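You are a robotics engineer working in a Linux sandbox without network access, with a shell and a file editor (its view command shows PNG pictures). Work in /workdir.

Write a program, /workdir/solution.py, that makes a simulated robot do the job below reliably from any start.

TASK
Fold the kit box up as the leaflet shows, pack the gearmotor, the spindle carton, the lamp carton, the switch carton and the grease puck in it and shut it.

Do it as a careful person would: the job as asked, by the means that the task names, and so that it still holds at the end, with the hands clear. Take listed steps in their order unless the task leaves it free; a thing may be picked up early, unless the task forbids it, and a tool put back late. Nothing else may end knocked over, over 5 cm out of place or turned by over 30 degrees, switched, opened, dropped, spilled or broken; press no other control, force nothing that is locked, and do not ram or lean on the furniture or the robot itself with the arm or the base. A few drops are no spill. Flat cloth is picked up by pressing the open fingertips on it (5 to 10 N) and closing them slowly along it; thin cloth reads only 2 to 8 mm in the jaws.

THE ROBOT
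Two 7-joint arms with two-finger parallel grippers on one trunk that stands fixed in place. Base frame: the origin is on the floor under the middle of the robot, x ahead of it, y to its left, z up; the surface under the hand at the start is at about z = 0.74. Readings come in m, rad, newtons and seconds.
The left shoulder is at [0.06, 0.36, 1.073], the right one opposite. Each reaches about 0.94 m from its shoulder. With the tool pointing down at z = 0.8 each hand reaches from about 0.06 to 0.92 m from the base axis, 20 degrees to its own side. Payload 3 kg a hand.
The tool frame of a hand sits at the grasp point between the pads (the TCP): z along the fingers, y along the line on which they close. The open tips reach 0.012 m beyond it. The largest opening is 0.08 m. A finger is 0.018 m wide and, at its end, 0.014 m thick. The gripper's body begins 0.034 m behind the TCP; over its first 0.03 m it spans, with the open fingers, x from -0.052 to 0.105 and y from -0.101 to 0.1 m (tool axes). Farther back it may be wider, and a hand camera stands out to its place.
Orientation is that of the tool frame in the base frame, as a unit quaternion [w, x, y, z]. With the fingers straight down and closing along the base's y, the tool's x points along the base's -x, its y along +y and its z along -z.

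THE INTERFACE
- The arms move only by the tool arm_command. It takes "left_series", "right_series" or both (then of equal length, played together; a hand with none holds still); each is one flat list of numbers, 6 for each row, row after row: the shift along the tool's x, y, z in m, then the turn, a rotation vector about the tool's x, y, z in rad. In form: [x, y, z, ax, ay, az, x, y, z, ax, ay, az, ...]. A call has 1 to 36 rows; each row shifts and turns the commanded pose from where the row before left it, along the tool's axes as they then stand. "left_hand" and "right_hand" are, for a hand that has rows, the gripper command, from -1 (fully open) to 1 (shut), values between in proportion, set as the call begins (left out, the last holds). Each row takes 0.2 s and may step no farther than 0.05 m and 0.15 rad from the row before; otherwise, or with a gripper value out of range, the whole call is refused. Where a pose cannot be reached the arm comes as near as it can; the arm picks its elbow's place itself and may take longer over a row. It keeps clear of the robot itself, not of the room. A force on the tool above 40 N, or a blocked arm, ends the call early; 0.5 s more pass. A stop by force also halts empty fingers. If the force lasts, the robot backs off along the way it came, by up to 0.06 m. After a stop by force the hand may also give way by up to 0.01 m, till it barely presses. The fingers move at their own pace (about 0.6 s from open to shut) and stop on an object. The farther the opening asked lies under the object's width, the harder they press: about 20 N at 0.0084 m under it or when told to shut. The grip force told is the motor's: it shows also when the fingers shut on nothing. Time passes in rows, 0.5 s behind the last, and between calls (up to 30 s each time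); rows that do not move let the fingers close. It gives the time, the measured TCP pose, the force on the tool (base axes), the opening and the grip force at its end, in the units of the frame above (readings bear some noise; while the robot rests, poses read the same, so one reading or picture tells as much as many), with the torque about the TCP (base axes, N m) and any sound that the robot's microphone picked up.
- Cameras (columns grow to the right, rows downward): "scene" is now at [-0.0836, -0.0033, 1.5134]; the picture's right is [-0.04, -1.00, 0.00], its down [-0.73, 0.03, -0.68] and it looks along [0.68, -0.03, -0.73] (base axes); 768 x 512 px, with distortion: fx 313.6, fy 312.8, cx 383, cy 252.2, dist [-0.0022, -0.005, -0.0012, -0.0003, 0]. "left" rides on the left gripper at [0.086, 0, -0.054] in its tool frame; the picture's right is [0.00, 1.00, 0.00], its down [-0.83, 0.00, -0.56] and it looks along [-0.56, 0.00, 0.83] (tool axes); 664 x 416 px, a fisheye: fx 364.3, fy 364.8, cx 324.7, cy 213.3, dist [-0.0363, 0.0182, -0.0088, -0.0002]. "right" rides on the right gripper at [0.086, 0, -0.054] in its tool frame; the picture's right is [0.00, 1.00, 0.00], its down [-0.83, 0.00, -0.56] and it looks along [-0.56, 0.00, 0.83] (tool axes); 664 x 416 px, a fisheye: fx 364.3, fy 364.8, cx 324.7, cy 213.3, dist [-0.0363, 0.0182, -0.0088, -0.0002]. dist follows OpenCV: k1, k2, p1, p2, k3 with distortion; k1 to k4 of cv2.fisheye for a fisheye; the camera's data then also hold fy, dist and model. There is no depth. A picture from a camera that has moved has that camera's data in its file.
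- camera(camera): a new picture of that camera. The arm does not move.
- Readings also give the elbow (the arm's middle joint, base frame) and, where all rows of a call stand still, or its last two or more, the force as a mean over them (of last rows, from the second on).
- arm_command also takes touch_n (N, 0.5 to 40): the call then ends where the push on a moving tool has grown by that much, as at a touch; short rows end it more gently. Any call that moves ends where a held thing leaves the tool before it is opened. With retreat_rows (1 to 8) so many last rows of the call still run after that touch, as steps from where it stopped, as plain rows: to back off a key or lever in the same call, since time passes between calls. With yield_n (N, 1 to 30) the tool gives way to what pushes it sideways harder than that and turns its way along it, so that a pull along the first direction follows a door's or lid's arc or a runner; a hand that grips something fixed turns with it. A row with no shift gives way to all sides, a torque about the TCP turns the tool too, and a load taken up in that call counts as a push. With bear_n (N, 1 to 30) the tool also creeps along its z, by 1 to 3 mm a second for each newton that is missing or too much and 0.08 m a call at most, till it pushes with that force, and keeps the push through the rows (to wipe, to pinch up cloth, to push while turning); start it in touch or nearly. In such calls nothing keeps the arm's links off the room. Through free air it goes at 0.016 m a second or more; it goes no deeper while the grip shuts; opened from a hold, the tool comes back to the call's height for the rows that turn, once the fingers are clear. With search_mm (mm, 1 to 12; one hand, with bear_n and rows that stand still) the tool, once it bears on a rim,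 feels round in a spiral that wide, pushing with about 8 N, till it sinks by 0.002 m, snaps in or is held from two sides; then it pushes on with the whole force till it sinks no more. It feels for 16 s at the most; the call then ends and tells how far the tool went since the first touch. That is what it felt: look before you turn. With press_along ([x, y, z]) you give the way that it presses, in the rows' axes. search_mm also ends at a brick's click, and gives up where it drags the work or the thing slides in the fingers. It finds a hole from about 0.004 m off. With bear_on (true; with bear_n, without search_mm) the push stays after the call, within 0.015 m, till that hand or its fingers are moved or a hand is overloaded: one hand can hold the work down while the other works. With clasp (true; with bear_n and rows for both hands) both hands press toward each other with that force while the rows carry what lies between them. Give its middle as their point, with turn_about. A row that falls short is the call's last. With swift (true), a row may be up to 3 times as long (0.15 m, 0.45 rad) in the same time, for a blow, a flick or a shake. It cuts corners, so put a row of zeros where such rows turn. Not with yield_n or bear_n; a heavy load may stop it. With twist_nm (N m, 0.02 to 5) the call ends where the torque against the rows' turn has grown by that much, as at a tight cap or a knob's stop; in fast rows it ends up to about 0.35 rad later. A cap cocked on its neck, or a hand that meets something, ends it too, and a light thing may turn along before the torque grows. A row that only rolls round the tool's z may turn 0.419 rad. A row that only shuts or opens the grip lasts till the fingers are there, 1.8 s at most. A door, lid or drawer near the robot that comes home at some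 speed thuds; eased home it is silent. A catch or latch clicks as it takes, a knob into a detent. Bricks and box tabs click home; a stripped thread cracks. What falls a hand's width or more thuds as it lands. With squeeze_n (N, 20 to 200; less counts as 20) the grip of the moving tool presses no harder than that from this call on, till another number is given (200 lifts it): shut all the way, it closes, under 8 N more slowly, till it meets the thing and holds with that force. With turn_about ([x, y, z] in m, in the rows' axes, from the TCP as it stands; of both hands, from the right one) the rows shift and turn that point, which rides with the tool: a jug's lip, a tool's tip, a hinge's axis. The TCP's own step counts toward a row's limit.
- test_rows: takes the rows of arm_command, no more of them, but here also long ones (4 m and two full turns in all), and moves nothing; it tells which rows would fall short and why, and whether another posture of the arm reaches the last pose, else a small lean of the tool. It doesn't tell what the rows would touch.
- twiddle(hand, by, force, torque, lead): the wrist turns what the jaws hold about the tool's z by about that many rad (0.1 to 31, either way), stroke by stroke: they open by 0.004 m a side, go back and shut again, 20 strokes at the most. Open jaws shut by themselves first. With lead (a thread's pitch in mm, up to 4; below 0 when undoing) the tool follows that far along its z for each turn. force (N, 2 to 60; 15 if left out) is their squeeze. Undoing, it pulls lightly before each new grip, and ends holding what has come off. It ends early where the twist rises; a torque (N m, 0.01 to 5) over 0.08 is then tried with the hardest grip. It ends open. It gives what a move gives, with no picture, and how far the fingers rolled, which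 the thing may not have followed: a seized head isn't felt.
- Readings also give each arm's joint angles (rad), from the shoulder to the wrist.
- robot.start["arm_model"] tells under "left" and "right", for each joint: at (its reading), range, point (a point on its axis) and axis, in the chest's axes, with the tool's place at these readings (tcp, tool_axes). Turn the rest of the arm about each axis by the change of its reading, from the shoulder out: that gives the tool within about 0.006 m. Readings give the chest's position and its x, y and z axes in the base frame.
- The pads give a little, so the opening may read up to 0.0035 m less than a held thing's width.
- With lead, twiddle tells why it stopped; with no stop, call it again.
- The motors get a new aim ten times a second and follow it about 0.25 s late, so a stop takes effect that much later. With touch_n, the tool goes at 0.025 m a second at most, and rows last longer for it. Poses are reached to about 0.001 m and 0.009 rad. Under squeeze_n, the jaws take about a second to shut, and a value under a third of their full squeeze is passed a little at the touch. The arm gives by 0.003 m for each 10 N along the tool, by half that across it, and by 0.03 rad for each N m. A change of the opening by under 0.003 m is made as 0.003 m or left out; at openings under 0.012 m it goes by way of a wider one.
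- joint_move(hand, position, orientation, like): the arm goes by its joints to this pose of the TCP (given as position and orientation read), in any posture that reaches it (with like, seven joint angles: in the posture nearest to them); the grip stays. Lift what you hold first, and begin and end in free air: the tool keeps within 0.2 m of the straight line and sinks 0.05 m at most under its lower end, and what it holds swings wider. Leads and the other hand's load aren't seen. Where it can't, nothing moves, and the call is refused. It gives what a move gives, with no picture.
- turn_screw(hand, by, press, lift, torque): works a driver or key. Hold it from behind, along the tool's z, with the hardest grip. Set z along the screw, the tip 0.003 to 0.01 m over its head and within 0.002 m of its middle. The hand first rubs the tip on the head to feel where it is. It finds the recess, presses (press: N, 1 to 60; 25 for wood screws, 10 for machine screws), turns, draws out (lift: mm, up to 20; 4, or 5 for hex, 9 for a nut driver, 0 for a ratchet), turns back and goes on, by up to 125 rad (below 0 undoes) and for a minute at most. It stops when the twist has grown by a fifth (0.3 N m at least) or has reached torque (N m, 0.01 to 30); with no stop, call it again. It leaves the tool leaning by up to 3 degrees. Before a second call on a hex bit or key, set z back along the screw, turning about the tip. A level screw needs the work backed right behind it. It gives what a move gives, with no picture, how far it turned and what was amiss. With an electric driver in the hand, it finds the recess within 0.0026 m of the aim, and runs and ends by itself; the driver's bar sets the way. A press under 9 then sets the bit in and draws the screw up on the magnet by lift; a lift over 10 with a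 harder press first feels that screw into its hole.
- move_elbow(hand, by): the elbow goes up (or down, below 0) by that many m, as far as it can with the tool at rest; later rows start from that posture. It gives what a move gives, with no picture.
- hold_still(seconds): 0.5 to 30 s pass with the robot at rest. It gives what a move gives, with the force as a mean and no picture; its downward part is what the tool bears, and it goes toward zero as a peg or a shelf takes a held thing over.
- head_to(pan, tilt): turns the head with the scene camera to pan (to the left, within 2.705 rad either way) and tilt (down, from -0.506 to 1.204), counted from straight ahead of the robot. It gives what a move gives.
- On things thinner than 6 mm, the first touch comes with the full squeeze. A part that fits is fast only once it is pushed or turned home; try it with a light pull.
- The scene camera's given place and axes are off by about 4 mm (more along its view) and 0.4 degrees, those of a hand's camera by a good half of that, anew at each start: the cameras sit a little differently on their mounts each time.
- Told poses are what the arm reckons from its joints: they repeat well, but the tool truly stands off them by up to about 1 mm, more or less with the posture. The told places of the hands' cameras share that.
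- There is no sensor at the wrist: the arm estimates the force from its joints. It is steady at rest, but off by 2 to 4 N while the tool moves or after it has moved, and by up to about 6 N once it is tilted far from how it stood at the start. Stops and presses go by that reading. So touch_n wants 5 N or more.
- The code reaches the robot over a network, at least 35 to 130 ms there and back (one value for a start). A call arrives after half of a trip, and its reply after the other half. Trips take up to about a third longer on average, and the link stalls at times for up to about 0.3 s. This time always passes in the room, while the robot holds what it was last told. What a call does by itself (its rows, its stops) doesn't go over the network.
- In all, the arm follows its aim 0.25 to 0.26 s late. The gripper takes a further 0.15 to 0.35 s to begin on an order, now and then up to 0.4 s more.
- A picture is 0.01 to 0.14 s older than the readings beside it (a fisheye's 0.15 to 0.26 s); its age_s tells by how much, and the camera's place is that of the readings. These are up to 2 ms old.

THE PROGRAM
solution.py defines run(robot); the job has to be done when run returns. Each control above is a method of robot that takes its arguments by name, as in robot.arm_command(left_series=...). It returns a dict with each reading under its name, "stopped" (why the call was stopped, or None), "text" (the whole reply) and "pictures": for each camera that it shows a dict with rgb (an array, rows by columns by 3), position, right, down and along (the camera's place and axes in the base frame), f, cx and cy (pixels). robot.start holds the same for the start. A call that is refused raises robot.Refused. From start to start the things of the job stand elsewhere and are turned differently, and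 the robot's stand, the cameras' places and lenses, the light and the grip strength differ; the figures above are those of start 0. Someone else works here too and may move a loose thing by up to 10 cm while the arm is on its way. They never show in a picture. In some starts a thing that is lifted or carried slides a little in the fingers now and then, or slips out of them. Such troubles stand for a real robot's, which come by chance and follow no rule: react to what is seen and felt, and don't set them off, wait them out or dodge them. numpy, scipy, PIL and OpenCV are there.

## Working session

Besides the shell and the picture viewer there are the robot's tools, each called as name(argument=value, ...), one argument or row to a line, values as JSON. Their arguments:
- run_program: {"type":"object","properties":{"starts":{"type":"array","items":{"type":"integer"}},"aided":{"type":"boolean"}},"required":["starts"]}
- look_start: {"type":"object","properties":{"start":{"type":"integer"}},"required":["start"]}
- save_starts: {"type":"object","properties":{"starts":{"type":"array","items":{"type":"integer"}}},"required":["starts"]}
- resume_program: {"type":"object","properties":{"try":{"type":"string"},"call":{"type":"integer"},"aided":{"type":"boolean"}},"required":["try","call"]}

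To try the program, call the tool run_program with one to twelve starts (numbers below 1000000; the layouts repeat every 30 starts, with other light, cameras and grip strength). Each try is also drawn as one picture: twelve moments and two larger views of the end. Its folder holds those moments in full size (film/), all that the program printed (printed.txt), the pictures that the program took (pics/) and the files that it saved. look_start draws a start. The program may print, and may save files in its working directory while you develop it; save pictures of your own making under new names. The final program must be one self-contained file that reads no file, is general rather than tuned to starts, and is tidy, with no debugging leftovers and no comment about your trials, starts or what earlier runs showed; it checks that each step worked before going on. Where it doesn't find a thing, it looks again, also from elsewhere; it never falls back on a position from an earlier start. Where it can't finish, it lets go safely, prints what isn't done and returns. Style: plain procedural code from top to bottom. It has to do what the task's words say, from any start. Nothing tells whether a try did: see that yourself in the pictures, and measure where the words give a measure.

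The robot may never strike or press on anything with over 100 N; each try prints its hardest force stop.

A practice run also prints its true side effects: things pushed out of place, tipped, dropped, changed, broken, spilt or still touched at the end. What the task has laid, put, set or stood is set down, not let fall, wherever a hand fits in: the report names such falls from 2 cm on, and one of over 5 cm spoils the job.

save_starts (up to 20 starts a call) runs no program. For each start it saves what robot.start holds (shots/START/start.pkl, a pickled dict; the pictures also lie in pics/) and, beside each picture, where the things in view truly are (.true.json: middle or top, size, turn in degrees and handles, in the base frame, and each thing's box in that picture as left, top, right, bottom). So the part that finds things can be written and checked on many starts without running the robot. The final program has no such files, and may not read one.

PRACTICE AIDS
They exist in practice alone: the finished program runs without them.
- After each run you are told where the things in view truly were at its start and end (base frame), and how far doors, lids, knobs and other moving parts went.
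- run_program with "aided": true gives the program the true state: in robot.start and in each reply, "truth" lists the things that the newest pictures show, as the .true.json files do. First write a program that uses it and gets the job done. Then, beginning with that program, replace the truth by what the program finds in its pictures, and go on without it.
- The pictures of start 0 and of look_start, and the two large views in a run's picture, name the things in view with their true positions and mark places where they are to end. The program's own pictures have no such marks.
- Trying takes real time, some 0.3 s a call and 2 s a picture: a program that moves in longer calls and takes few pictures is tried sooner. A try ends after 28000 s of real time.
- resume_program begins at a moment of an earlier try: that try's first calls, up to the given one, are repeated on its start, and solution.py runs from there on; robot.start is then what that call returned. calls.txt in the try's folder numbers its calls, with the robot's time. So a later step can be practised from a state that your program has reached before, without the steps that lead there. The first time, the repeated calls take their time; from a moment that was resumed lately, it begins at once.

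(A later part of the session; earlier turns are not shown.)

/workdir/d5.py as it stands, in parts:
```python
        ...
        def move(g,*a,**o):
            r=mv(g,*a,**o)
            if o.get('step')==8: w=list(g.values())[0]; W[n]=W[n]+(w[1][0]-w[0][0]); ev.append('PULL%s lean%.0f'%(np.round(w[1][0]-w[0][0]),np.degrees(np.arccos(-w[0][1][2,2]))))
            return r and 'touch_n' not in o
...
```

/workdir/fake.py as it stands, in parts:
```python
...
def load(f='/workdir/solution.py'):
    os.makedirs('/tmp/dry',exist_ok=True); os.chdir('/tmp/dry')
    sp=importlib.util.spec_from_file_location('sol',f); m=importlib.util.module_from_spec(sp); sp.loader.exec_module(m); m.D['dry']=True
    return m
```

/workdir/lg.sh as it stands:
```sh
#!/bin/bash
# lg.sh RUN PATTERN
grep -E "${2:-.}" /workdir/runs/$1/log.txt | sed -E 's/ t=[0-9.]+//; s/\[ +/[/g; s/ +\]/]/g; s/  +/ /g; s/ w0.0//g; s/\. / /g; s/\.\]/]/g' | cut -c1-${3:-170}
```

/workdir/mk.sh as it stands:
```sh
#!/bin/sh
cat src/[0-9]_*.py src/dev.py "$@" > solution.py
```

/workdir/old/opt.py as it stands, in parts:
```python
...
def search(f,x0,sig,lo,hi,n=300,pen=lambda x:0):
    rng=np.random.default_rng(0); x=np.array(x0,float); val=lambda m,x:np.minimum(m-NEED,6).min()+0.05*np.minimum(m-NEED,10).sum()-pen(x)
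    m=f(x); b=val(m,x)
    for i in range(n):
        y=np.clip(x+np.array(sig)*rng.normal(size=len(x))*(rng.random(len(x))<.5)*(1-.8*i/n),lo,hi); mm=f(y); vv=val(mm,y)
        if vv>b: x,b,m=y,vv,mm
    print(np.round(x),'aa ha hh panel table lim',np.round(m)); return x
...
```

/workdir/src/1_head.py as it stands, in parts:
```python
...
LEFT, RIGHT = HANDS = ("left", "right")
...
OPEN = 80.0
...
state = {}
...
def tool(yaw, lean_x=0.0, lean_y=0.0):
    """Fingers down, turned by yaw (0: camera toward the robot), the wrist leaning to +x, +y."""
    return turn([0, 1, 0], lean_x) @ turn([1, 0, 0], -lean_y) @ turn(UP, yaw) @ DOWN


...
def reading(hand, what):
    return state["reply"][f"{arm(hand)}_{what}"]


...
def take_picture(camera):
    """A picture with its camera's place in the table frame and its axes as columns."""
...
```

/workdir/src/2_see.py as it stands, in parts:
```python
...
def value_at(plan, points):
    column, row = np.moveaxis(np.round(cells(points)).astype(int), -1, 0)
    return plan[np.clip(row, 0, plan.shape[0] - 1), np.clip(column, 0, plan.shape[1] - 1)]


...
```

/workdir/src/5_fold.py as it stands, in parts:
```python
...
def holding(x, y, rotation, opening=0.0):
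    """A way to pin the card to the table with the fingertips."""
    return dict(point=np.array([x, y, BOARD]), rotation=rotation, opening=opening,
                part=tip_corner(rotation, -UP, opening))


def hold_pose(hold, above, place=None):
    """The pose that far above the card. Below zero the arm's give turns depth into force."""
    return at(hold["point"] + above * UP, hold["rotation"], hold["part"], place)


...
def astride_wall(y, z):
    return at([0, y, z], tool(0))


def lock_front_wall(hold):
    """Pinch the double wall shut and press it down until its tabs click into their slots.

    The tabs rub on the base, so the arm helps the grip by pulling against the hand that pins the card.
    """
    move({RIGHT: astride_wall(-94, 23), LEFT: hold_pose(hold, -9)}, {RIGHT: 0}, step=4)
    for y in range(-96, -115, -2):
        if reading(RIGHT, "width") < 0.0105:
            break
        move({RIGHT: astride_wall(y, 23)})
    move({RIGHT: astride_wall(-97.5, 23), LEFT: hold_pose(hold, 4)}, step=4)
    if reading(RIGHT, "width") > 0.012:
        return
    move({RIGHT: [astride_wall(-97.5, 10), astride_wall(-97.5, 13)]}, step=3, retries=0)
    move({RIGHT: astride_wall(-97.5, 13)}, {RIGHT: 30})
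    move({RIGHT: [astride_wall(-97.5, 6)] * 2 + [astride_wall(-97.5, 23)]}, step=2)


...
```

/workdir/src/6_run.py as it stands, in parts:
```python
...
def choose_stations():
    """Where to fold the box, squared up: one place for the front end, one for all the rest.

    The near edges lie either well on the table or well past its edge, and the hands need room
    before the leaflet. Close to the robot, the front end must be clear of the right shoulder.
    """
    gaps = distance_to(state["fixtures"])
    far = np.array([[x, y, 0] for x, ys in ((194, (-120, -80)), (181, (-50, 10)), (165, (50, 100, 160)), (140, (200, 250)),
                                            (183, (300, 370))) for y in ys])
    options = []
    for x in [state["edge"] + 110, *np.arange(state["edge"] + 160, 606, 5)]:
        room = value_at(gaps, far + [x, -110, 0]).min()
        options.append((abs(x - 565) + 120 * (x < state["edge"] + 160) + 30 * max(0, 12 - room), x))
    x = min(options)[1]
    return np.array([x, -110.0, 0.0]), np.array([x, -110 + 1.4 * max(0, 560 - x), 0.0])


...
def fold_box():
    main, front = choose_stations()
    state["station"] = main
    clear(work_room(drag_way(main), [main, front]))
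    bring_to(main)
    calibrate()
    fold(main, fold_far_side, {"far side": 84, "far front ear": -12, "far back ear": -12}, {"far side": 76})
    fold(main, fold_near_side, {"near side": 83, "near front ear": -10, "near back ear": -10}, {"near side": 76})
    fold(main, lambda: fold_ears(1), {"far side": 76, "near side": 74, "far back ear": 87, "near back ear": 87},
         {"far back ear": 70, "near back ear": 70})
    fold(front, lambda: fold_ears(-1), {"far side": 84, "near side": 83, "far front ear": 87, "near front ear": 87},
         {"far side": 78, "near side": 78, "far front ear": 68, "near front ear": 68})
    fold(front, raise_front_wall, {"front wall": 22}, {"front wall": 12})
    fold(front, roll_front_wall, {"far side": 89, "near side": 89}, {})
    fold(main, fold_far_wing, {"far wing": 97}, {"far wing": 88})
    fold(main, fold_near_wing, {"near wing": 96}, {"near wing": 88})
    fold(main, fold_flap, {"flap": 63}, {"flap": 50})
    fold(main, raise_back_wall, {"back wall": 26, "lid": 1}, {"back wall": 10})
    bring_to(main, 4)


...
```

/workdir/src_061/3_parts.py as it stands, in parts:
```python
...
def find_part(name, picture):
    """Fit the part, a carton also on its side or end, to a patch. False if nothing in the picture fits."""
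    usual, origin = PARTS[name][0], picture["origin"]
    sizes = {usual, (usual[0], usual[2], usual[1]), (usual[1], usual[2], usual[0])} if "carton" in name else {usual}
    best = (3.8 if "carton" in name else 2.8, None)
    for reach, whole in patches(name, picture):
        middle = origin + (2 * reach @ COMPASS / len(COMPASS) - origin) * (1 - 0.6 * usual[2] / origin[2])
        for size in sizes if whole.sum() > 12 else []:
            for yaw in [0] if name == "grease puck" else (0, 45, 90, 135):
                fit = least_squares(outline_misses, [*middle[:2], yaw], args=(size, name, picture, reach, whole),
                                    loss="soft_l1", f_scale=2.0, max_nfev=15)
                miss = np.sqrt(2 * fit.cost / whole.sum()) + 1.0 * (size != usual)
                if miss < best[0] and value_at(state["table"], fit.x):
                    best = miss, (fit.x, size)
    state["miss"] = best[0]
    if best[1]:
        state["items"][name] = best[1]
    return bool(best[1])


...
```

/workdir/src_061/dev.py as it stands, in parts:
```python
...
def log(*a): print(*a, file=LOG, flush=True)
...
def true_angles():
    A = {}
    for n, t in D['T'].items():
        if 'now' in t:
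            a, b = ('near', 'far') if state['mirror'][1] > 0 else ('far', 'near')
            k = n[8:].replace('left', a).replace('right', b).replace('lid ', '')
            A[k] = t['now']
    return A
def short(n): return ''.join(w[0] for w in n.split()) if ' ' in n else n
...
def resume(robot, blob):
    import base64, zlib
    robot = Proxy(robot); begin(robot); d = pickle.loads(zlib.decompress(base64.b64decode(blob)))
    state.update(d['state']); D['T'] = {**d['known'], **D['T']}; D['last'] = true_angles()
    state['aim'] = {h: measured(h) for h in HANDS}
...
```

```bash
cd /workdir && for r in 063_start6 063_start67 063_start71 062_start18 062_start2 062_start25 062_start26 061_start5 061_start14 061_start3 061_start4; do echo "== $r"; ./lg.sh $r 'BOX' | grep -E 'ffe.*nfe|fw='; ./lg.sh $r 'roll_front|lock_front' 150 | sed -E 's/l:\[[^]]*\] F\[[^]]*\] w[0-9.]+ //; s/_front_wall//' | tail -n +4; done
```

```text
== 063_start6
BOX q0.93 [480.7 3 -0.5] err [-0.3 -1 -0.5] fs=84/85 ns=84/83 ffe=86/86 nfe=89/88
BOX q0.93 [481.6 3.9 -0.6] err [-0.4 -1.1 -0.6] fw=22/22
BOX q0.87 [478.3 -109.9 -0.2] err [-0.7 -0.9 -0.2] fw=97/98
[159] roll:1187 r:[-0.4 -99 54.6] F[0 1 8] w44.9 
[160] roll:1188 r:[0.2 -96.5 25.2] F[4 2 3] w44.7 
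[161] roll:1189 r:[-1 -90.4 23.9] F[0 1 0] w26.4 
[162] lock:1211 r:[-0.5 -93.2 24.4] F[1 1 3] w20.1 g22 
[163] lock:1215 r:[-0.6 -95.4 25] F[1 3 2] w16.2 g22 
[164] lock:1215 r:[-0.5 -98.3 25.4] F[0 -1 6] w9.2 g22 
[165] lock:1216 r:[-0.5 -98.3 25.3] F[-2 -2 6] w9.2 g22 
[166] lock:1219 r:[0.2 -97.2 20.7] F[-1 -2 19] w9.4 g22 heard: click, click
[167] lock:1220 r:[0 -97.8 20.7] F[0 0 -1] w30.3 
[168] lock:1221 r:[-0.4 -97.5 22.6] F[0 1 -1] w30.3 
[169] roll:1197 r:[-0.3 -97.5 22.5] F[0 1 -1] w30.3 
[170] roll:1198 r:[-0.1 -97.4 102.5] F[0 0 0] w30.3 
== 063_start67
BOX q0.95 [567.3 -114.5 -1.5] err [0.3 -0.5 -0.5] fs=84/84 ns=83/83 ffe=86/86 nfe=88/88
BOX q0.94 [568.4 -113.8 -1.4] err [0.4 0.2 -0.4] fw=22/23
BOX q0.88 [569.6 -112.5 -1.4] err [-0.4 -0.5 -0.4] fw=97/97
[169] roll:1187 r:[0 -99.5 53.7] F[0 1 9] w44.3 
[170] roll:1188 r:[0.4 -96.4 24.7] F[1 1 6] w44.3 
[171] roll:1189 r:[-0.3 -92 23.5] F[2 0 5] w24.5 g4 
[172] lock:1211 r:[0.1 -97.9 25.5] F[-1 -7 8] w9.6 g28 
[173] lock:1216 r:[0.4 -97.2 25.2] F[0 2 4] w9.0 g42 
[174] lock:1219 r:[0.7 -97.4 25] F[-8 0 30] w9.0 g42 
[175] lock:1220 r:[0.8 -97.6 25] F[1 1 1] w30.1 
[176] lock:1221 r:[-0.2 -98.1 22.4] F[0 0 1] w30.1 heard: click, click
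[177] roll:1197 r:[-0.1 -98.2 22.4] F[0 0 1] w30.1 
[178] roll:1198 r:[0.2 -97.9 102.9] F[2 1 0] w30.1 
== 063_start71
BOX q0.96 [592.7 -111.4 -2.1] err [-0.3 -0.4 -0.1] fs=84/84 ns=82/82 ffe=84/84 nfe=86/87
BOX q0.96 [594.3 -110.4 -2] err [-0.7 -0.4 -0] fw=21/21
BOX q0.89 [583.6 -108.3 -0.1] err [-1.4 -0.3 -0.1] fw=97/97
[182] roll:1187 r:[-0.3 -99.4 54.5] F[-1 3 9] w44.0 
[183] roll:1188 r:[0.7 -96.8 25.4] F[2 3 4] w44.0 
[184] roll:1189 r:[-0.5 -93.7 24.7] F[-2 -4 0] w20.8 g19 
[185] lock:1211 r:[-0.1 -98.7 26] F[-3 -7 5] w8.8 g44 
[186] lock:1216 r:[0.2 -98 26.1] F[-2 1 6] w8.8 g44 
[187] lock:1219 r:[0.3 -97.9 26] F[-12 -2 29] w8.8 g44 
[188] lock:1220 r:[1.2 -98 26] F[-1 1 -1] w30.0 
[189] lock:1221 r:[0.2 -98.1 18.6] F[0 0 2] w30.0 STOP stopped in row 2 (right hand): the force on the tool passed its limit at 40 N (the r
[190] lock:1221 r:[0.6 -97.8 23.2] F[0 1 -3] w30.0 
[191] lock:1211 r:[0.5 -96.7 23.3] F[1 -6 -2] w8.8 g44 
[192] lock:1216 r:[0.5 -97.2 23.1] F[0 2 -1] w8.8 g44 
[193] lock:1219 r:[0.9 -97 23] F[-9 -2 21] w8.8 g44 
[194] lock:1220 r:[1.1 -97.1 22.9] F[-1 1 -1] w30.0 
[195] lock:1221 r:[0.5 -97.7 22.7] F[0 0 -2] w30.0 heard: click, click
[196] roll:1197 r:[0.7 -97.6 22.9] F[0 0 -3] w30.0 
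[197] roll:1198 r:[0.3 -97.6 102.6] F[0 0 -2] w30.0 
== 062_start18
BOX q0.95 [594.5 -112.7 -1.9] err [-0.5 -1.7 0.1] fs=84/84 ns=84/83 ffe=84/83 nfe=88/88
BOX q0.94 [595.6 -112.6 -1.8] err [-0.4 -1.6 0.2] fw=20/20
BOX q0.89 [585.7 -108.2 0.3] err [-1.3 -2.2 -0.7] fw=98/98
[145] roll:1195 r:[0.2 -98.4 55.5] F[-4 5 8] w44.7 g3 
[146] roll:1196 r:[0.2 -96.6 26.2] F[0 1 6] w44.1 
[147] roll:1197 r:[-0.4 -92.8 24.6] F[-1 0 0] w25.0 g3 STOP stopped in row 1 (right hand): the held thing left the tool; the commanded pose
[148] lock:1219 r:[0.2 -93.8 25] F[-2 -1 5] w21.0 g26 
[149] lock:1223 r:[0.2 -94.3 25] F[-2 3 3] w20.2 g23 
[150] lock:1223 r:[0.2 -95.8 25.2] F[-1 5 3] w17.6 g22 
[151] lock:1223 r:[0.5 -96.5 25.2] F[-1 7 3] w16.6 g19 
[152] lock:1223 r:[0.6 -99.9 25.4] F[-2 4 6] w9.0 g28 
[153] lock:1224 r:[1.3 -98.3 25.7] F[-2 -1 7] w9.0 g28 
[154] lock:1227 r:[1.6 -97.9 24.5] F[-10 -4 27] w9.2 g28 
[155] lock:1228 r:[2.3 -97.9 23] F[0 1 0] w30.2 heard: click, click
[156] lock:1229 r:[0.1 -97.4 21.8] F[-1 0 0] w30.2 
[157] roll:1205 r:[0.2 -97.4 22.1] F[-1 0 0] w30.2 
[158] roll:1206 r:[0.1 -97.4 101.2] F[-1 -1 1] w30.2 
== 062_start2
BOX q0.91 [567.3 -105.9 -1.6] err [-0.7 2.1 -0.6] fs=84/84 ns=84/83 ffe=85/86 nfe=86/87
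BOX q0.90 [569.3 -105.1 -1.4] err [-0.7 1.9 -0.4] fw=22/24
BOX q0.87 [571.8 -101.7 -1.2] err [-1.2 1.3 -0.2] fw=97/97
[175] roll:1195 r:[0.5 -99.7 54.8] F[-3 2 9] w44.1 
[176] roll:1196 r:[-0.4 -96.5 24.5] F[-1 4 2] w44.3 
[177] roll:1197 r:[-0.4 -92.4 23.6] F[0 1 -2] w25.8 g3 STOP stopped in row 1 (left hand): the held thing left the tool; the commanded pose 
[178] lock:1219 r:[-0.3 -94 23.9] F[0 -2 2] w21.2 g24 
[179] lock:1223 r:[-0.2 -95.4 24.3] F[0 0 4] w18.5 g22 
[180] lock:1223 r:[0 -96.2 24.4] F[0 3 4] w17.0 g19 
[181] lock:1223 r:[-0.1 -100.1 24.8] F[0 2 4] w9.0 g29 
[182] lock:1224 r:[-0 -98 24.6] F[-1 -1 4] w9.0 g29 
[183] lock:1227 r:[0.8 -97.3 22.8] F[-7 -2 22] w9.2 g29 heard: click, click
[184] lock:1228 r:[1.5 -97.4 22.7] F[0 1 -1] w30.2 
[185] lock:1229 r:[0 -97.1 21.9] F[-1 1 -2] w30.2 
[186] roll:1205 r:[-0.2 -96.9 22.7] F[-2 1 -2] w30.2 
[187] roll:1206 r:[-0 -97.4 102.3] F[0 2 0] w30.2 
== 062_start25
BOX q0.93 [562.7 -116.4 -1.7] err [-1.3 -1.4 0.3] fs=84/85 ns=84/84 ffe=86/86 nfe=88/88
BOX q0.93 [563.9 -115.9 -1.5] err [-1.1 -0.9 -0.5] fw=21/22
BOX q0.85 [566 -115.3 -1.4] err [-1 -1.3 -0.4] fw=97/98
[195] roll:1195 r:[0.3 -99.2 55.3] F[-3 3 10] w44.5 g2 
[196] roll:1196 r:[0.6 -96.4 25.1] F[1 2 4] w44.2 
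[197] roll:1197 r:[0.3 -90.9 24.1] F[1 3 2] w26.6 
[198] lock:1219 r:[0.5 -97.8 26] F[-3 -8 7] w9.0 g39 
[199] lock:1224 r:[0.9 -97.2 26] F[-1 1 6] w9.0 g40 
[200] lock:1227 r:[0.9 -97.2 25.8] F[-11 -2 31] w9.0 g40 
[201] lock:1228 r:[1.8 -97.3 25.5] F[-1 0 0] w30.0 
[202] lock:1229 r:[-0.1 -98.4 23.5] F[0 1 0] w30.0 heard: click, click
[203] roll:1205 r:[-0.1 -98.3 23.3] F[0 1 0] w30.0 
[204] roll:1206 r:[0.1 -98.4 102.8] F[-1 0 -1] w30.0 
== 062_start26
BOX q0.94 [499.3 -24.3 0.3] err [-0.7 -0.3 0.3] fs=85/86 ns=84/83 ffe=84/82 nfe=88/87
BOX q0.91 [499.8 -23.4 0.3] err [-1.2 -0.4 0.3] fw=21/19
BOX q0.87 [499.4 -109.6 0.2] err [-1.6 -0.6 0.2] fw=98/98
[194] roll:1195 r:[0.1 -98.7 55.1] F[-1 3 10] w44.7 g3 
[195] roll:1196 r:[-0.2 -97.2 24.9] F[1 0 4] w44.4 
[196] roll:1197 r:[-0.6 -91.1 23.7] F[0 1 1] w26.7 g2 
[197] lock:1219 r:[0.1 -97.8 25.9] F[-1 -10 10] w9.0 g36 
[198] lock:1224 r:[-0 -97.3 25.8] F[1 0 7] w9.0 g36 
[199] lock:1227 r:[0.7 -97 25.4] F[0 0 5] w9.0 g36 STOP stopped in row 6 (right hand): the force on the tool passed its limit at 40 N (the 
[200] lock:1228 r:[-0.1 -97.4 17.8] F[-1 0 2] w30.0 STOP stopped in row 1 (right hand): the force on the tool passed its limit at 40 N (the
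[201] lock:1228 r:[0.1 -97 17.7] F[-3 -2 10] w30.0 
[202] lock:1229 r:[-0 -97.7 22.9] F[0 0 0] w30.0 
[203] roll:1205 r:[0.1 -97.6 22.9] F[0 0 0] w30.0 
[204] roll:1206 r:[-0.3 -97.1 103.5] F[1 -2 1] w30.0 
== 061_start5
BOX q0.95 [586.4 -101.8 -1.1] err [-0.6 0.2 -0.1] fs=84/85 ns=84/83 ffe=82/82 nfe=86/86
BOX q0.93 [587.1 -101.5 -1] err [0.1 0.5 -0] fw=21/20
BOX q0.88 [591.8 -99.2 -1.2] err [-1.2 0.8 -0.2] fw=97/97
[124] roll:1168 r:[-0.5 -99.6 53.6] F[-1 1 8] w43.9 
[125] roll:1169 r:[-0.1 -96.4 25.4] F[0 1 5] w44.0 
[126] roll:1170 r:[-0.4 -91.5 24.1] F[0 2 3] w26.6 g2 
[127] lock:1192 r:[-0.5 -95.3 24.5] F[1 -3 4] w17.8 g27 
[128] lock:1196 r:[-0.3 -96.1 24.6] F[2 0 4] w16.3 g22 
[129] lock:1196 r:[-1 -100.4 25] F[0 1 3] w9.0 g36 STOP stopped in row 1 (left hand): the force on the tool passed its limit at 40 N (the r
[130] lock:1196 r:[0.1 -100.2 24.9] F[-4 -6 8] w9.0 g36 
[131] lock:1197 r:[1.2 -97.4 24.7] F[0 -1 7] w9.0 g36 
[132] lock:1200 r:[2.4 -96.9 24.2] F[0 0 3] w9.1 g36 STOP stopped in row 7 (right hand): the force on the tool passed its limit at 43 N (th
[133] lock:1200 r:[3.7 -97.5 23.5] F[0 0 6] w9.1 g36 STOP stopped in row 8 (right hand): the force on the
[134] lock:1200 r:[4.7 -96.9 23.5] F[-1 0 7] w9.1 g36 STOP stopped in row 8 (right hand): the force o
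[135] lock:1200 r:[6 -97.1 23.2] F[-1 0 9] w9.1 g36 STOP stopped in row 8 (right hand): the force on the t
[136] lock:1201 r:[1.6 -96.2 16.8] F[3 0 17] w30.1 
[137] lock:1202 r:[-0.7 -97.8 22.6] F[0 0 2] w30.1 
[138] roll:1178 r:[-0.5 -97.7 22.8] F[0 0 3] w30.1 
[139] roll:1179 r:[-0.4 -97.3 102.6] F[0 0 0] w30.1 
== 061_start14
BOX q0.95 [600.5 -112.5 -2.2] err [0.5 -0.5 -0.2] fs=83/84 ns=82/81 ffe=86/86 nfe=90/89
BOX q0.95 [590.7 -110.8 -0.3] err [0.7 -0.8 -0.3] fw=21/22
BOX q0.87 [595.5 -109.9 -0.1] err [0.5 -0.9 -0.1] fw=98/97
[174] roll:1168 r:[0.2 -99.1 54.5] F[0 3 10] w44.1 
[175] roll:1169 r:[0.6 -97.2 24.7] F[0 2 3] w43.7 
[176] roll:1170 r:[0.4 -90.4 23] F[0 4 0] w26.1 
[177] lock:1192 r:[0.4 -97.3 25.3] F[-3 -7 8] w9.0 g41 
[178] lock:1197 r:[0.7 -96.8 25.3] F[-2 1 6] w9.0 g41 
[179] lock:1200 r:[2.1 -96.5 25.1] F[-3 0 3] w9.0 g41 STOP stopped in row 6 (right hand): the force on the tool passed its limit at 44 N (t
[180] lock:1200 r:[3.3 -96.5 24.8] F[-3 -1 4] w9.0 g41 STOP stopped in row 8 (right hand): the force on t
[181] lock:1200 r:[4.5 -96.6 24.7] F[-1 -1 5] w9.0 g41 STOP stopped in row 8 (right hand): the force on t
[182] lock:1200 r:[5.7 -96.7 24.5] F[-3 0 7] w9.0 g41 STOP stopped in row 8 (right hand): the force on th
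[183] lock:1201 r:[1 -96.4 16.4] F[0 1 14] w30.0 heard: click, click
[184] lock:1202 r:[-0.4 -97.9 22.9] F[-1 1 -2] w30.0 
[185] roll:1178 r:[-0.4 -97.9 22.9] F[-1 1 -2] w30.0 
[186] roll:1179 r:[-0.9 -98 102.3] F[0 0 -2] w30.0 
== 061_start3
BOX q0.95 [563 -114.2 -1.9] err [-0 0.8 0.1] fs=84/84 ns=84/83 ffe=86/86 nfe=88/89
BOX q0.94 [564.2 -113.4 -2] err [-0.8 0.6 0] fw=22/22
BOX q0.87 [569 -110.4 -2.1] err [-0 0.6 -0.1] fw=97/97
[178] roll:1168 r:[-0.3 -99.1 53.9] F[-2 1 9] w44.5 
[179] roll:1169 r:[0.1 -96.8 25.5] F[0 2 4] w44.2 
[180] roll:1170 r:[-0.4 -92 24] F[-1 -1 3] w25.2 g5 
[181] lock:1192 r:[-0.1 -94.6 24.8] F[-1 -3 6] w20.1 g30 
[182] lock:1196 r:[-0.1 -95.5 24.5] F[-1 0 5] w19.0 g27 
[183] lock:1196 r:[0.3 -100.2 25.7] F[0 -1 1] w9.2 g25 STOP stopped in row 1 (left hand): the force on the tool passed its limit at 40 N (t
[184] lock:1196 r:[0.2 -100.1 25.7] F[-3 -6 8] w8.8 g35 
[185] lock:1197 r:[0.7 -97.2 25.7] F[-1 -1 8] w8.8 g35 
[186] lock:1200 r:[2 -97.1 24.5] F[2 0 4] w9.2 g35 STOP stopped in row 6 (right hand): the force on the tool passed its limit at 44 N (the 
[187] lock:1200 r:[3.1 -97.2 24.2] F[-1 -1 4] w9.2 g34 STOP stopped in row 8 (right hand): the force on
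[188] lock:1200 r:[4.4 -97.2 24] F[-2 0 7] w9.2 g35 STOP stopped in row 8 (right hand): the force on the
[189] lock:1200 r:[5.7 -97.3 23.8] F[-1 1 8] w9.2 g35 STOP stopped in row 8 (right hand): the force on th
[190] lock:1201 r:[1.3 -96.5 16.5] F[1 3 17] w30.3 
[191] lock:1202 r:[-1.1 -97.9 21.8] F[0 0 2] w30.3 
[192] roll:1178 r:[-0.8 -97.8 22] F[0 0 2] w30.3 
[193] roll:1179 r:[-0 -97.5 102.5] F[-1 0 1] w30.3 
== 061_start4
BOX q0.94 [572.8 -111.1 -0.7] err [-1.2 -0.1 0.3] fs=84/85 ns=84/84 ffe=82/82 nfe=92/91
BOX q0.92 [574.2 -110.4 -0.4] err [-0.8 -0.4 -0.4] fw=22/24
BOX q0.88 [561.8 -109 0.1] err [-1.2 -0 0.1] fw=98/98
[184] roll:1168 r:[0.4 -98.6 55.1] F[-3 1 13] w44.2 
[185] roll:1169 r:[2.5 -95.9 56.7] F[3 2 6] w43.6 STOP stopped in row 4 (right hand): the force on the tool passed its limit at 52 N (the r
[186] roll:1169 r:[-1.4 -98.5 22.4] F[0 4 3] w43.9 
[187] roll:1170 r:[-1.4 -92.8 21.8] F[3 4 4] w26.4 g2 
[188] lock:1192 r:[-1 -92.2 23.6] F[1 1 7] w8.9 g40 STOP stopped in row 1 (left hand): the force on the
[189] lock:1192 r:[-1 -92.3 23.6] F[-3 4 8] w8.9 g40 
[190] lock:1197 r:[0 -96.4 23.6] F[-2 2 6] w8.9 g40 
[191] lock:1200 r:[1.1 -96.8 23.2] F[0 2 4] w8.9 g40 STOP stopped in row 7 (right hand): the force on the tool passed its limit at 43 N (th
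[192] lock:1200 r:[2.4 -96.9 22.9] F[-1 0 5] w8.9 g40 STOP stopped in row 7 (right hand): the force on th
[193] lock:1200 r:[2.7 -96.9 22.6] F[-2 -2 27] w9.2 g40 
[194] lock:1201 r:[2.6 -96.9 22.5] F[1 0 1] w30.0 
[195] lock:1202 r:[-0.3 -97.2 22.2] F[2 0 2] w30.0 heard: click, click
[196] roll:1178 r:[-0.3 -97.1 22.1] F[2 0 2] w30.0 
[197] roll:1179 r:[-0.5 -97.8 102] F[2 0 1] w30.0 
```

View /workdir/runs/063_start68/film.png

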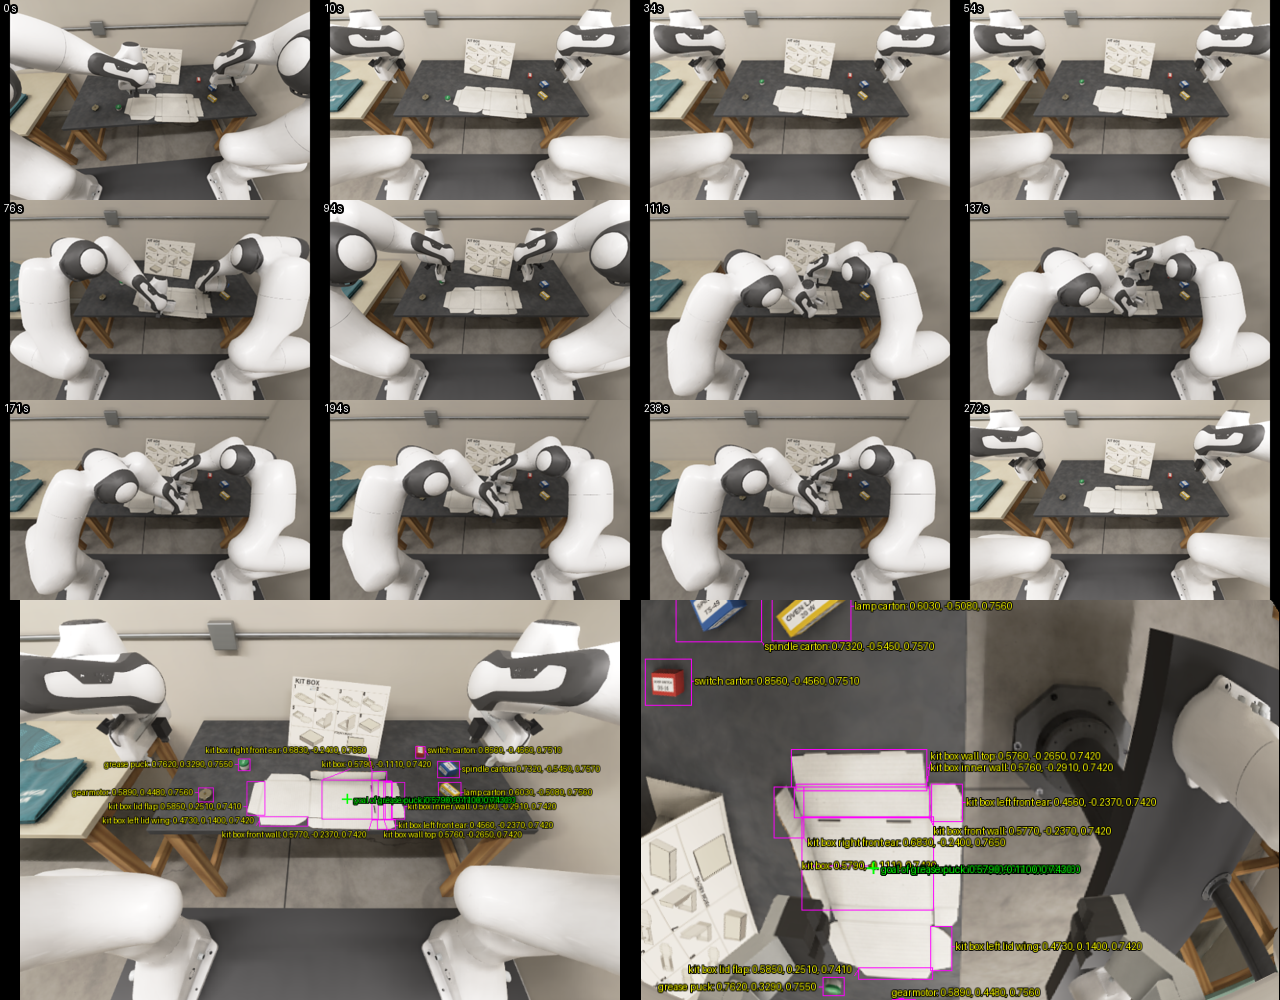

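```bash
cd /workdir && cat vt.py && python3 - <<'E'
import pickle,glob,re
for r in sorted(glob.glob('runs/06[123]_*')):
    ps=sorted(glob.glob(r+'/p*.pkl'),key=lambda s:int(re.search(r'p(\d+)\.pkl',s).group(1)))
    for p in ps[6:7]+ps[-1:]:
        d=pickle.load(open(p,'rb')); print(r,d['state'].get('edge'),d['state'].get('station'), d['state']['mounts']['scene'].round(1))
E
```

```text
"""offline vision helpers"""
import glob,pickle,json,os,numpy as np,cv2
from PIL import Image
for f in sorted(glob.glob('/workdir/src/[0-9]_*.py')): exec(compile(open(f).read(),f,'exec'))
np.set_printoptions(precision=2,suppress=True,linewidth=200)
class One:
    def __init__(s,p): s.p=p
    def camera(s,camera): return {'pictures':{camera:s.p}}
def shot(n,cam='scene'):
    r=pickle.load(open(f'/workdir/shots/{n}/start.pkl','rb')); R=One(r['pictures'][cam]); R.start=r; begin(R)
    p=take_picture(cam); p['T']={t['name']:t for t in json.load(open(f'/workdir/shots/{n}/pics/000_{cam}.true.json'))['things']}
    return p
def saved(run,n,keep=False):
    d=pickle.load(open(f'/workdir/runs/{run}/p{n}.pkl','rb')); q=dict(d['pic'],rgb=np.array(Image.open(f'/workdir/runs/{run}/p{n}.png')))
    if not keep: state.clear(); state.update(d['state'])
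    state['robot']=One(q); state['reply']=d['reply']
    cam=d['camera'] if d['camera']=='scene' else arm(d['camera'])
    p=take_picture(cam); p['T']=d['known']; p['truth']=d['truth']; p['tag']=d['tag']; p['n']=n; p['look']=d['look']
    return p
def show(ims,cols,scale=1,f='/workdir/v/a.png'):
    ims=[np.clip(i,0,255).astype(np.uint8) for i in ims]; ims=[np.dstack([i]*3) if i.ndim==2 else i for i in ims]
    ims=[cv2.resize(i,None,fx=scale,fy=scale,interpolation=cv2.INTER_AREA if scale<1 else cv2.INTER_CUBIC) for i in ims]
    h=max(i.shape[0] for i in ims); w=max(i.shape[1] for i in ims); rows=-(-len(ims)//cols); M=np.zeros((rows*h,cols*w,3),np.uint8)
    for k,i in enumerate(ims): M[k//cols*h:k//cols*h+i.shape[0],k%cols*w:k%cols*w+i.shape[1]]=i
    Image.fromarray(M).save(f)
runs/061_start14 429.0 [ 589. -110.    0.] [-1.1 -0.4  2.2  0.1  0.1 -0.1]
runs/061_start14 429.0 [ 589. -110.    0.] [-1.1 -0.5  4.2  0.1 -0.1 -0.1]
runs/061_start3 375.0 [ 565. -110.    0.] [-0.9 -1.6 -1.3 -0.2  0.2  0.1]
runs/061_start3 375.0 [ 565. -110.    0.] [-1.5 -2.4 -2.6 -0.2  0.1  0.1]
runs/061_start4 375.0 [ 565. -110.    0.] [ 0.8 -1.4  2.7 -0.2 -0.1  0.2]
runs/061_start4 375.0 [ 565. -110.    0.] [-0.1 -2.3  3.5 -0.1 -0.1 -0. ]
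runs/061_start5 477.0 [ 587. -110.    0.] [-3.7 -1.  -3.5 -0.   0.4  0.2]
runs/061_start5 477.0 [ 587. -110.    0.] [-3.6 -1.4 -4.9  0.   0.4  0.2]
runs/062_start10 378.0 [ 563. -110.    0.] [ 0.8 -2.1  0.3 -0.4 -0.2  0.1]
runs/062_start10 378.0 [ 563. -110.    0.] [ 1.3 -3.3  0.5 -0.4 -0.3  0.2]
runs/062_start18 477.0 [ 587. -110.    0.] [-0.7  0.2  2.1 -0.  -0.   0.1]
runs/062_start18 477.0 [ 587. -110.    0.] [-1.   0.3  3.7 -0.  -0.   0.2]
runs/062_start2 378.0 [ 563. -110.    0.] [-0.3 -1.4  3.8 -0.3 -0.2 -0.1]
runs/062_start2 378.0 [ 563. -110.    0.] [ 0.2 -2.1  5.2 -0.3 -0.2 -0.1]
runs/062_start25 378.0 [ 563. -110.    0.] [-0.9 -1.2  1.3 -0.   0.1 -0.2]
runs/062_start25 378.0 [ 563. -110.    0.] [-1.2 -2.   3.  -0.   0.2 -0.1]
runs/062_start26 276.0 [ 501. -110.    0.] [ 0.6  1.4  5.5  0.  -0.1  0.4]
runs/062_start26 276.0 [ 501. -110.    0.] [ 0.1  1.5  7.1  0.1 -0.1  0.4]
runs/062_start6 276.0 [ 481. -110.    0.] [-1.3 -1.1  2.9 -0.1  0.2  0. ]
runs/062_start6 276.0 [ 481. -110.    0.] [-1.3 -1.5  3.7 -0.   0.2  0.2]
runs/063_start6 276.0 [ 481. -110.    0.] [-1.3 -1.1  2.8 -0.1  0.2  0. ]
runs/063_start6 276.0 [ 481. -110.    0.] [-1.4 -1.2  3.8 -0.   0.2  0.2]
runs/063_start60 375.0 [ 550. -110.    0.] [ 1.2 -1.7 -2.  -0.   0.2  0.1]
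runs/063_start60 375.0 [ 550. -110.    0.] [ 0.7 -2.7 -2.3  0.1  0.2 -0. ]
runs/063_start67 378.0 [ 563. -110.    0.] [-3.  -1.  -4.3  0.   0.3  0.1]
runs/063_start67 378.0 [ 563. -110.    0.] [-3.4 -2.5 -7.2  0.1  0.3  0.1]
runs/063_start68 426.0 [ 586. -110.    0.] [-0.5 -1.8 -1.3 -0.2 -0.1 -0.2]
runs/063_start68 426.0 [ 586. -110.    0.] [-1.6 -2.2 -1.4 -0.2 -0.2 -0.1]
runs/063_start69 432.0 [ 592. -110.    0.] [-0.5 -0.4 -0.9 -0.   0.  -0. ]
runs/063_start69 432.0 [ 592. -110.    0.] [-0.9 -0.9 -0.9 -0.1 -0.1 -0.1]
runs/063_start71 426.0 [ 586. -110.    0.] [-0.3 -2.4 -2.  -0.3 -0.2 -0. ]
runs/063_start71 426.0 [ 586. -110.    0.] [-0.1 -3.  -3.2 -0.2 -0.3 -0.1]
```

```bash
cd /workdir && cat blob.py
for s in 60 69 71 67; do ./lg.sh 063_start$s 'fw=' ; ls runs/063_start$s/p*.pkl | sed 's/.*\/p//; s/.pkl//' | sort -n | awk '$1>140 && $1<182' | tr '\n' ' '; echo; done
```

```text
import sys,pickle,zlib,base64
d=pickle.load(open(f'runs/{sys.argv[1]}/p{sys.argv[2]}.pkl','rb'))
print("BLOB=%r"%base64.b64encode(zlib.compress(pickle.dumps(dict(state=d['state'],known=d['known'])))).decode())
[149] pic scene TRUE wt=11 fw=23
BOX q0.94 [554 -108.8 -2.2] err [-2 1.2 -0.2] fw=21/23
149 150 151 
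[168] pic scene TRUE wt=12 fw=23
BOX q0.95 [592.4 -111.3 -2.2] err [1.4 -0.3 -0.2] fw=22/23
154 155 156 168 169 170 
[176] pic scene TRUE wt=14 fw=21
BOX q0.96 [594.3 -110.4 -2] err [-0.7 -0.4 -0] fw=21/21
[200] pic scene TRUE nfe=90 iw=91 wt=88 fw=89 ffe=90
[225] pic scene TRUE fw=97
BOX q0.89 [583.6 -108.3 -0.1] err [-1.4 -0.3 -0.1] fw=97/97
141 142 143 161 162 163 176 177 178 
[163] pic scene TRUE wt=12 fw=23
BOX q0.94 [568.4 -113.8 -1.4] err [0.4 0.2 -0.4] fw=22/23
[181] pic scene TRUE nfe=90 iw=90 wt=89 fw=89 ffe=90
[200] pic scene TRUE fw=97
BOX q0.88 [569.6 -112.5 -1.4] err [-0.4 -0.5 -0.4] fw=97/97
146 147 148 163 164 165 181 
```

```bash
cd /workdir && cat > mkb.py <<'E'
"""mkb.py RUN:PIC:CALL[:x,y,yaw] ... -> BLOBS keyed by robot time of CALL"""
import sys,pickle,zlib,base64,re,numpy as np
out={}
for a in sys.argv[1:]:
    run,pic,call,*box=a.split(':')
    d=pickle.load(open(f'runs/{run}/p{pic}.pkl','rb'))
    if box: d['state']['box']=np.array(eval(box[0]),float)
    t=[float(re.search(r' t=([0-9.]+)',l).group(1)) for l in open(f'runs/{run}/log.txt') if l.startswith(f'[{call}] ') and ' t=' in l][0]
    out[t]=base64.b64encode(zlib.compress(pickle.dumps(dict(state=d['state'],known=d['known'])))).decode()
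print("BLOBS=%r"%out)
print("def go(robot): resume(robot, BLOBS[min(BLOBS, key=lambda t: abs(t-robot.start['time']))])")
E
python3 mkb.py 063_start69:170:176:592.4,-111.3,-2.2 063_start60:151:158:554,-108.8,-2.2 063_start71:178:184:594.3,-110.4,-2 063_start67:165:171:568.4,-113.8,-1.4 > b1.py; cut -c1-60 b1.py; grep -o '[0-9.]*: .e' b1.py
cat > x3.py <<'E'
def pk():
    take_picture('scene'); A=true_angles(); log('   ', {short(k): round(A[k],1) for k in ('front wall','wall top','inner wall')})
def run(robot):
    go(robot)
    hold = holding(0, 165, tool(0, 5), OPEN)
    move({RIGHT: astride_wall(-94, 23), LEFT: hold_pose(hold, -9)}, {RIGHT: 0}, step=4)
    for y in range(-96, -115, -2):
        if reading(RIGHT, "width") < 0.0105:
            break
        move({RIGHT: astride_wall(y, 23)})
    move({RIGHT: astride_wall(-97.5, 23), LEFT: hold_pose(hold, 4)}, step=4)
    pk()
    move({RIGHT: astride_wall(-97.5, 19)}, step=2, squeeze_n=20); pk()
    for z in (16,13,10,7):
        move({RIGHT: astride_wall(-97.5, z)}, step=3); pk()
    move({RIGHT: astride_wall(-97.5, 13)}, step=3); pk()
    move({RIGHT: astride_wall(-97.5, 13)}, {RIGHT: 30}); pk()
    move({RIGHT: [astride_wall(-97.5, 6)] * 2 + [astride_wall(-97.5, 23)]}, step=2); pk()
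E
./mk.sh b1.py x3.py
```

```text
BLOBS={352.0: 'eJzt2AlwnHd9h3ErPhLnmhCuFCi4nC4MKZCGY4CRSKCCC
def go(robot): resume(robot, BLOBS[min(BLOBS, key=lambda t: 
352.0: 'e
327.0: 'e
382.0: 'e
338.0: 'e
: re
```

resume_program(
  try="063_start69",
  call=176,
  aided=true,
)

```text
start 69: the program ran to its end; ended at 368 s after 19 calls; force stops 0; side effects: kit box back is still touched; kit box lid is still touched; picture: runs/064_start69/film.png
truly, at the start (base frame, m): kit box middle [0.631, 0.027, 0.741], turned -13.0 degrees; gearmotor middle [0.516, 0.28, 0.756], turned 52.0 degrees; kit box inside top [0.632, 0.028, 0.743], turned -13.0 degrees; spindle carton middle [0.48, -0.311, 0.757], turned -129.0 degrees; lamp carton middle [0.814, -0.309, 0.756], turned -85.0 degrees; switch carton middle [0.587, -0.251, 0.751], turned -97.0 degrees; grease puck middle [0.475, 0.424, 0.755], turned 33.0 degrees; kit box inner wall middle [0.591, -0.149, 0.741], turned to 0.0 degrees (shut 90.0, open 0.0); kit box lid middle [0.686, 0.267, 0.741], turned to 0.0 degrees (shut 90.0, open 0.0); kit box left lid wing middle [0.579, 0.295, 0.741], turned to 0.0 degrees (shut 90.0, open 0.0); kit box wall top middle [0.597, -0.123, 0.741], turned to -0.0 degrees (shut 90.0, open 0.0); kit box left front ear middle [0.485, -0.07, 0.741], turned to -0.0 degrees (shut 90.0, open 0.0); kit box back wall middle [0.659, 0.149, 0.741], turned to -0.0 degrees (shut 90.0, open 0.0); kit box left back ear middle [0.542, 0.176, 0.741], turned to 0.0 degrees (shut 90.0, open 0.0); kit box front wall middle [0.603, -0.096, 0.741], turned to -0.0 degrees (shut 90.0, open 0.0); kit box lid flap middle [0.712, 0.38, 0.741], turned to 0.0 degrees (shut 90.0, open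 0.0)
truly, at the end (base frame, m): kit box middle [0.593, -0.111, 0.741], turned -2.0 degrees; gearmotor middle [0.593, 0.458, 0.756], turned 52.0 degrees; kit box inside top [0.593, -0.109, 0.743], turned -2.0 degrees; spindle carton middle [0.489, -0.41, 0.757], turned -128.0 degrees; lamp carton middle [0.807, -0.388, 0.756], turned -85.0 degrees; switch carton middle [0.677, -0.41, 0.751], turned -97.0 degrees; grease puck middle [0.489, 0.446, 0.755], turned 33.0 degrees; kit box front wall middle [0.589, -0.213, 0.766], turned to 89.4 degrees (shut 90.0, open 0.0); kit box inner wall middle [0.589, -0.205, 0.766], turned to 90.7 degrees (shut 90.0, open 0.0); kit box wall top middle [0.589, -0.209, 0.79], turned to 88.5 degrees (shut 90.0, open 0.0); kit box back wall middle [0.597, 0.015, 0.741], turned to -0.0 degrees (shut 90.0, open 0.0); kit box left front ear middle [0.522, -0.207, 0.766], turned to 89.6 degrees (shut 90.0, open 0.0); kit box right front ear middle [0.657, -0.212, 0.766], turned to 89.6 degrees (shut 90.0, open 0.0); kit box lid middle [0.602, 0.135, 0.741], turned to 0.0 degrees (shut 90.0, open 0.0); kit box left back ear middle [0.526, -0.009, 0.766], turned to 87.8 degrees (shut 90.0, open 0.0); kit box right back ear middle [0.666, -0.013, 0.766], turned to 86.3 degrees (shut 90.0, open 0.0)
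truly, parts that move: kit box inner wall turns from 90 (shut) to 0 (open) degrees: 0 at the start, 0 to 108.7 on the way, 90.7 at the end; kit box lid turns from 90 (shut) to 0 (open) degrees: 0 at the start, 0 to 0 on the way, 0 at the end; kit box left lid wing turns from 90 (shut) to 0 (open) degrees: 0 at the start, 0 to 0.1 on the way, 0.1 at the end; kit box wall top turns from 90 (shut) to 0 (open) degrees: -0 at the start, -0.1 to 97.2 on the way, 88.5 at the end; kit box left front ear turns from 90 (shut) to 0 (open) degrees: -0 at the start, -25.7 to 171.4 on the way, 89.6 at the end; kit box back wall turns from 90 (shut) to 0 (open) degrees: -0 at the start, -0 to 1 on the way, -0 at the end; kit box left back ear turns from 90 (shut) to 0 (open) degrees: 0 at the start, -25.7 to 172 on the way, 87.8 at the end; kit box front wall turns from 90 (shut) to 0 (open) degrees: -0 at the start, -0.1 to 90.3 on the way, 89.4 at the end
```

```bash
cd /workdir && ./lg.sh 064_start69 '.' 220 | grep -v ' pic '
```

```text
[1] run:1619 l:[-6.3 164.3 15.7] F[-9 6 35] w79.4 r:[0.1 -98.5 25.7] F[-1 -5 10] w8.9 g46 
[2] run:1624 l:[-6.3 164.3 16.1] F[4 -1 6] w79.4 r:[0.1 -98.7 25.7] F[-2 1 12] w8.9 g45 
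 {'fw': 90.0, 'wt': 71.9, 'iw': 108.3}
[4] run:1626 r:[0.1 -98.6 25.4] F[-6 0 20] w9.2 g19 
 {'fw': 90.0, 'wt': 74.3, 'iw': 105.9}
[6] run:1628 r:[0.4 -98.7 24.2] F[-8 0 22] w9.4 g20 heard: click, click
 {'fw': 90.0, 'wt': 79.9, 'iw': 100.6}
[8] run:1628 r:[1.3 -98.5 21] F[-5 -1 21] w9.4 g19 
 {'fw': 89.9, 'wt': 80.7, 'iw': 99.8}
[10] run:1628 r:[1.7 -98.3 19.1] F[-4 -2 24] w9.4 g20 
 {'fw': 89.8, 'wt': 81.4, 'iw': 99.1}
[12] run:1628 r:[2 -98.3 18.2] F[-5 -3 30] w9.4 g19 
 {'fw': 89.9, 'wt': 81.6, 'iw': 98.9}
[14] run:1629 r:[2 -98.3 18.2] F[1 -1 14] w9.4 g19 
 {'fw': 89.9, 'wt': 81.8, 'iw': 98.7}
[16] run:1630 r:[2.5 -98.3 18.2] F[1 0 2] w30.4 
 {'fw': 89.5, 'wt': 81.9, 'iw': 97.2}
[18] run:1631 r:[-0.2 -98.7 22.3] F[0 0 1] w30.4 
 {'fw': 89.4, 'wt': 88.5, 'iw': 90.7}
```

```bash
cd /workdir && python3 - <<'E'
import re
p='src/5_fold.py'; s=open(p).read()
s=s.replace('''    The tabs rub on the base, so the arm helps the grip by pulling against the hand that pins the card.
    """''','''    The tabs rub on the base, so the arm helps the grip by pulling against the hand that pins the card.
    Under an eased grip the outer pad slides while the inner one takes its wall down; the palm does the rest.
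    """''')
s=s.replace('''    move({RIGHT: [astride_wall(-97.5, 10), astride_wall(-97.5, 13)]}, step=3, retries=0)
    move({RIGHT: astride_wall(-97.5, 13)}, {RIGHT: 30})
    move({RIGHT: [astride_wall(-97.5, 6)] * 2 + [astride_wall(-97.5, 23)]}, step=2)
''','''    move({RIGHT: astride_wall(-97.5, 20)}, step=1.5, squeeze_n=20)
    move({RIGHT: [astride_wall(-97.5, 10)] * 3 + [astride_wall(-97.5, 13)]}, step=1.5, retries=1)
    move({RIGHT: astride_wall(-97.5, 13)}, {RIGHT: 30})
    move({RIGHT: [astride_wall(-97.5, 6)] * 2 + [astride_wall(-97.5, 23)]}, step=2, squeeze_n=200)
''')
open(p,'w').write(s)
p='src/6_run.py'; s=open(p).read()
s=s.replace('''*np.arange(state["edge"] + 160, 606, 5)]:''','''*np.arange(state["edge"] + 170, 608, 5)]:''').replace('''120 * (x < state["edge"] + 160)''','''120 * (x < state["edge"] + 170)''')
open(p,'w').write(s)
p='src/3_parts.py'; s=open(p).read()
s=s.replace('''value_at(state["table"], fit.x):''','''value_at(state["table"] & ~state["fixtures"], fit.x):''')
open(p,'w').write(s)
E
cat > x3.py <<'E'
def pk():
    take_picture('scene'); A=true_angles(); log('   ', {short(k): round(A[k],1) for k in ('front wall','wall top','inner wall')})
def run(robot):
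    go(robot)
    hold = holding(0, 165, tool(0, 5), OPEN)
    lock_front_wall(hold); pk()
E
./mk.sh b1.py x3.py
```

```text
(no output)
```

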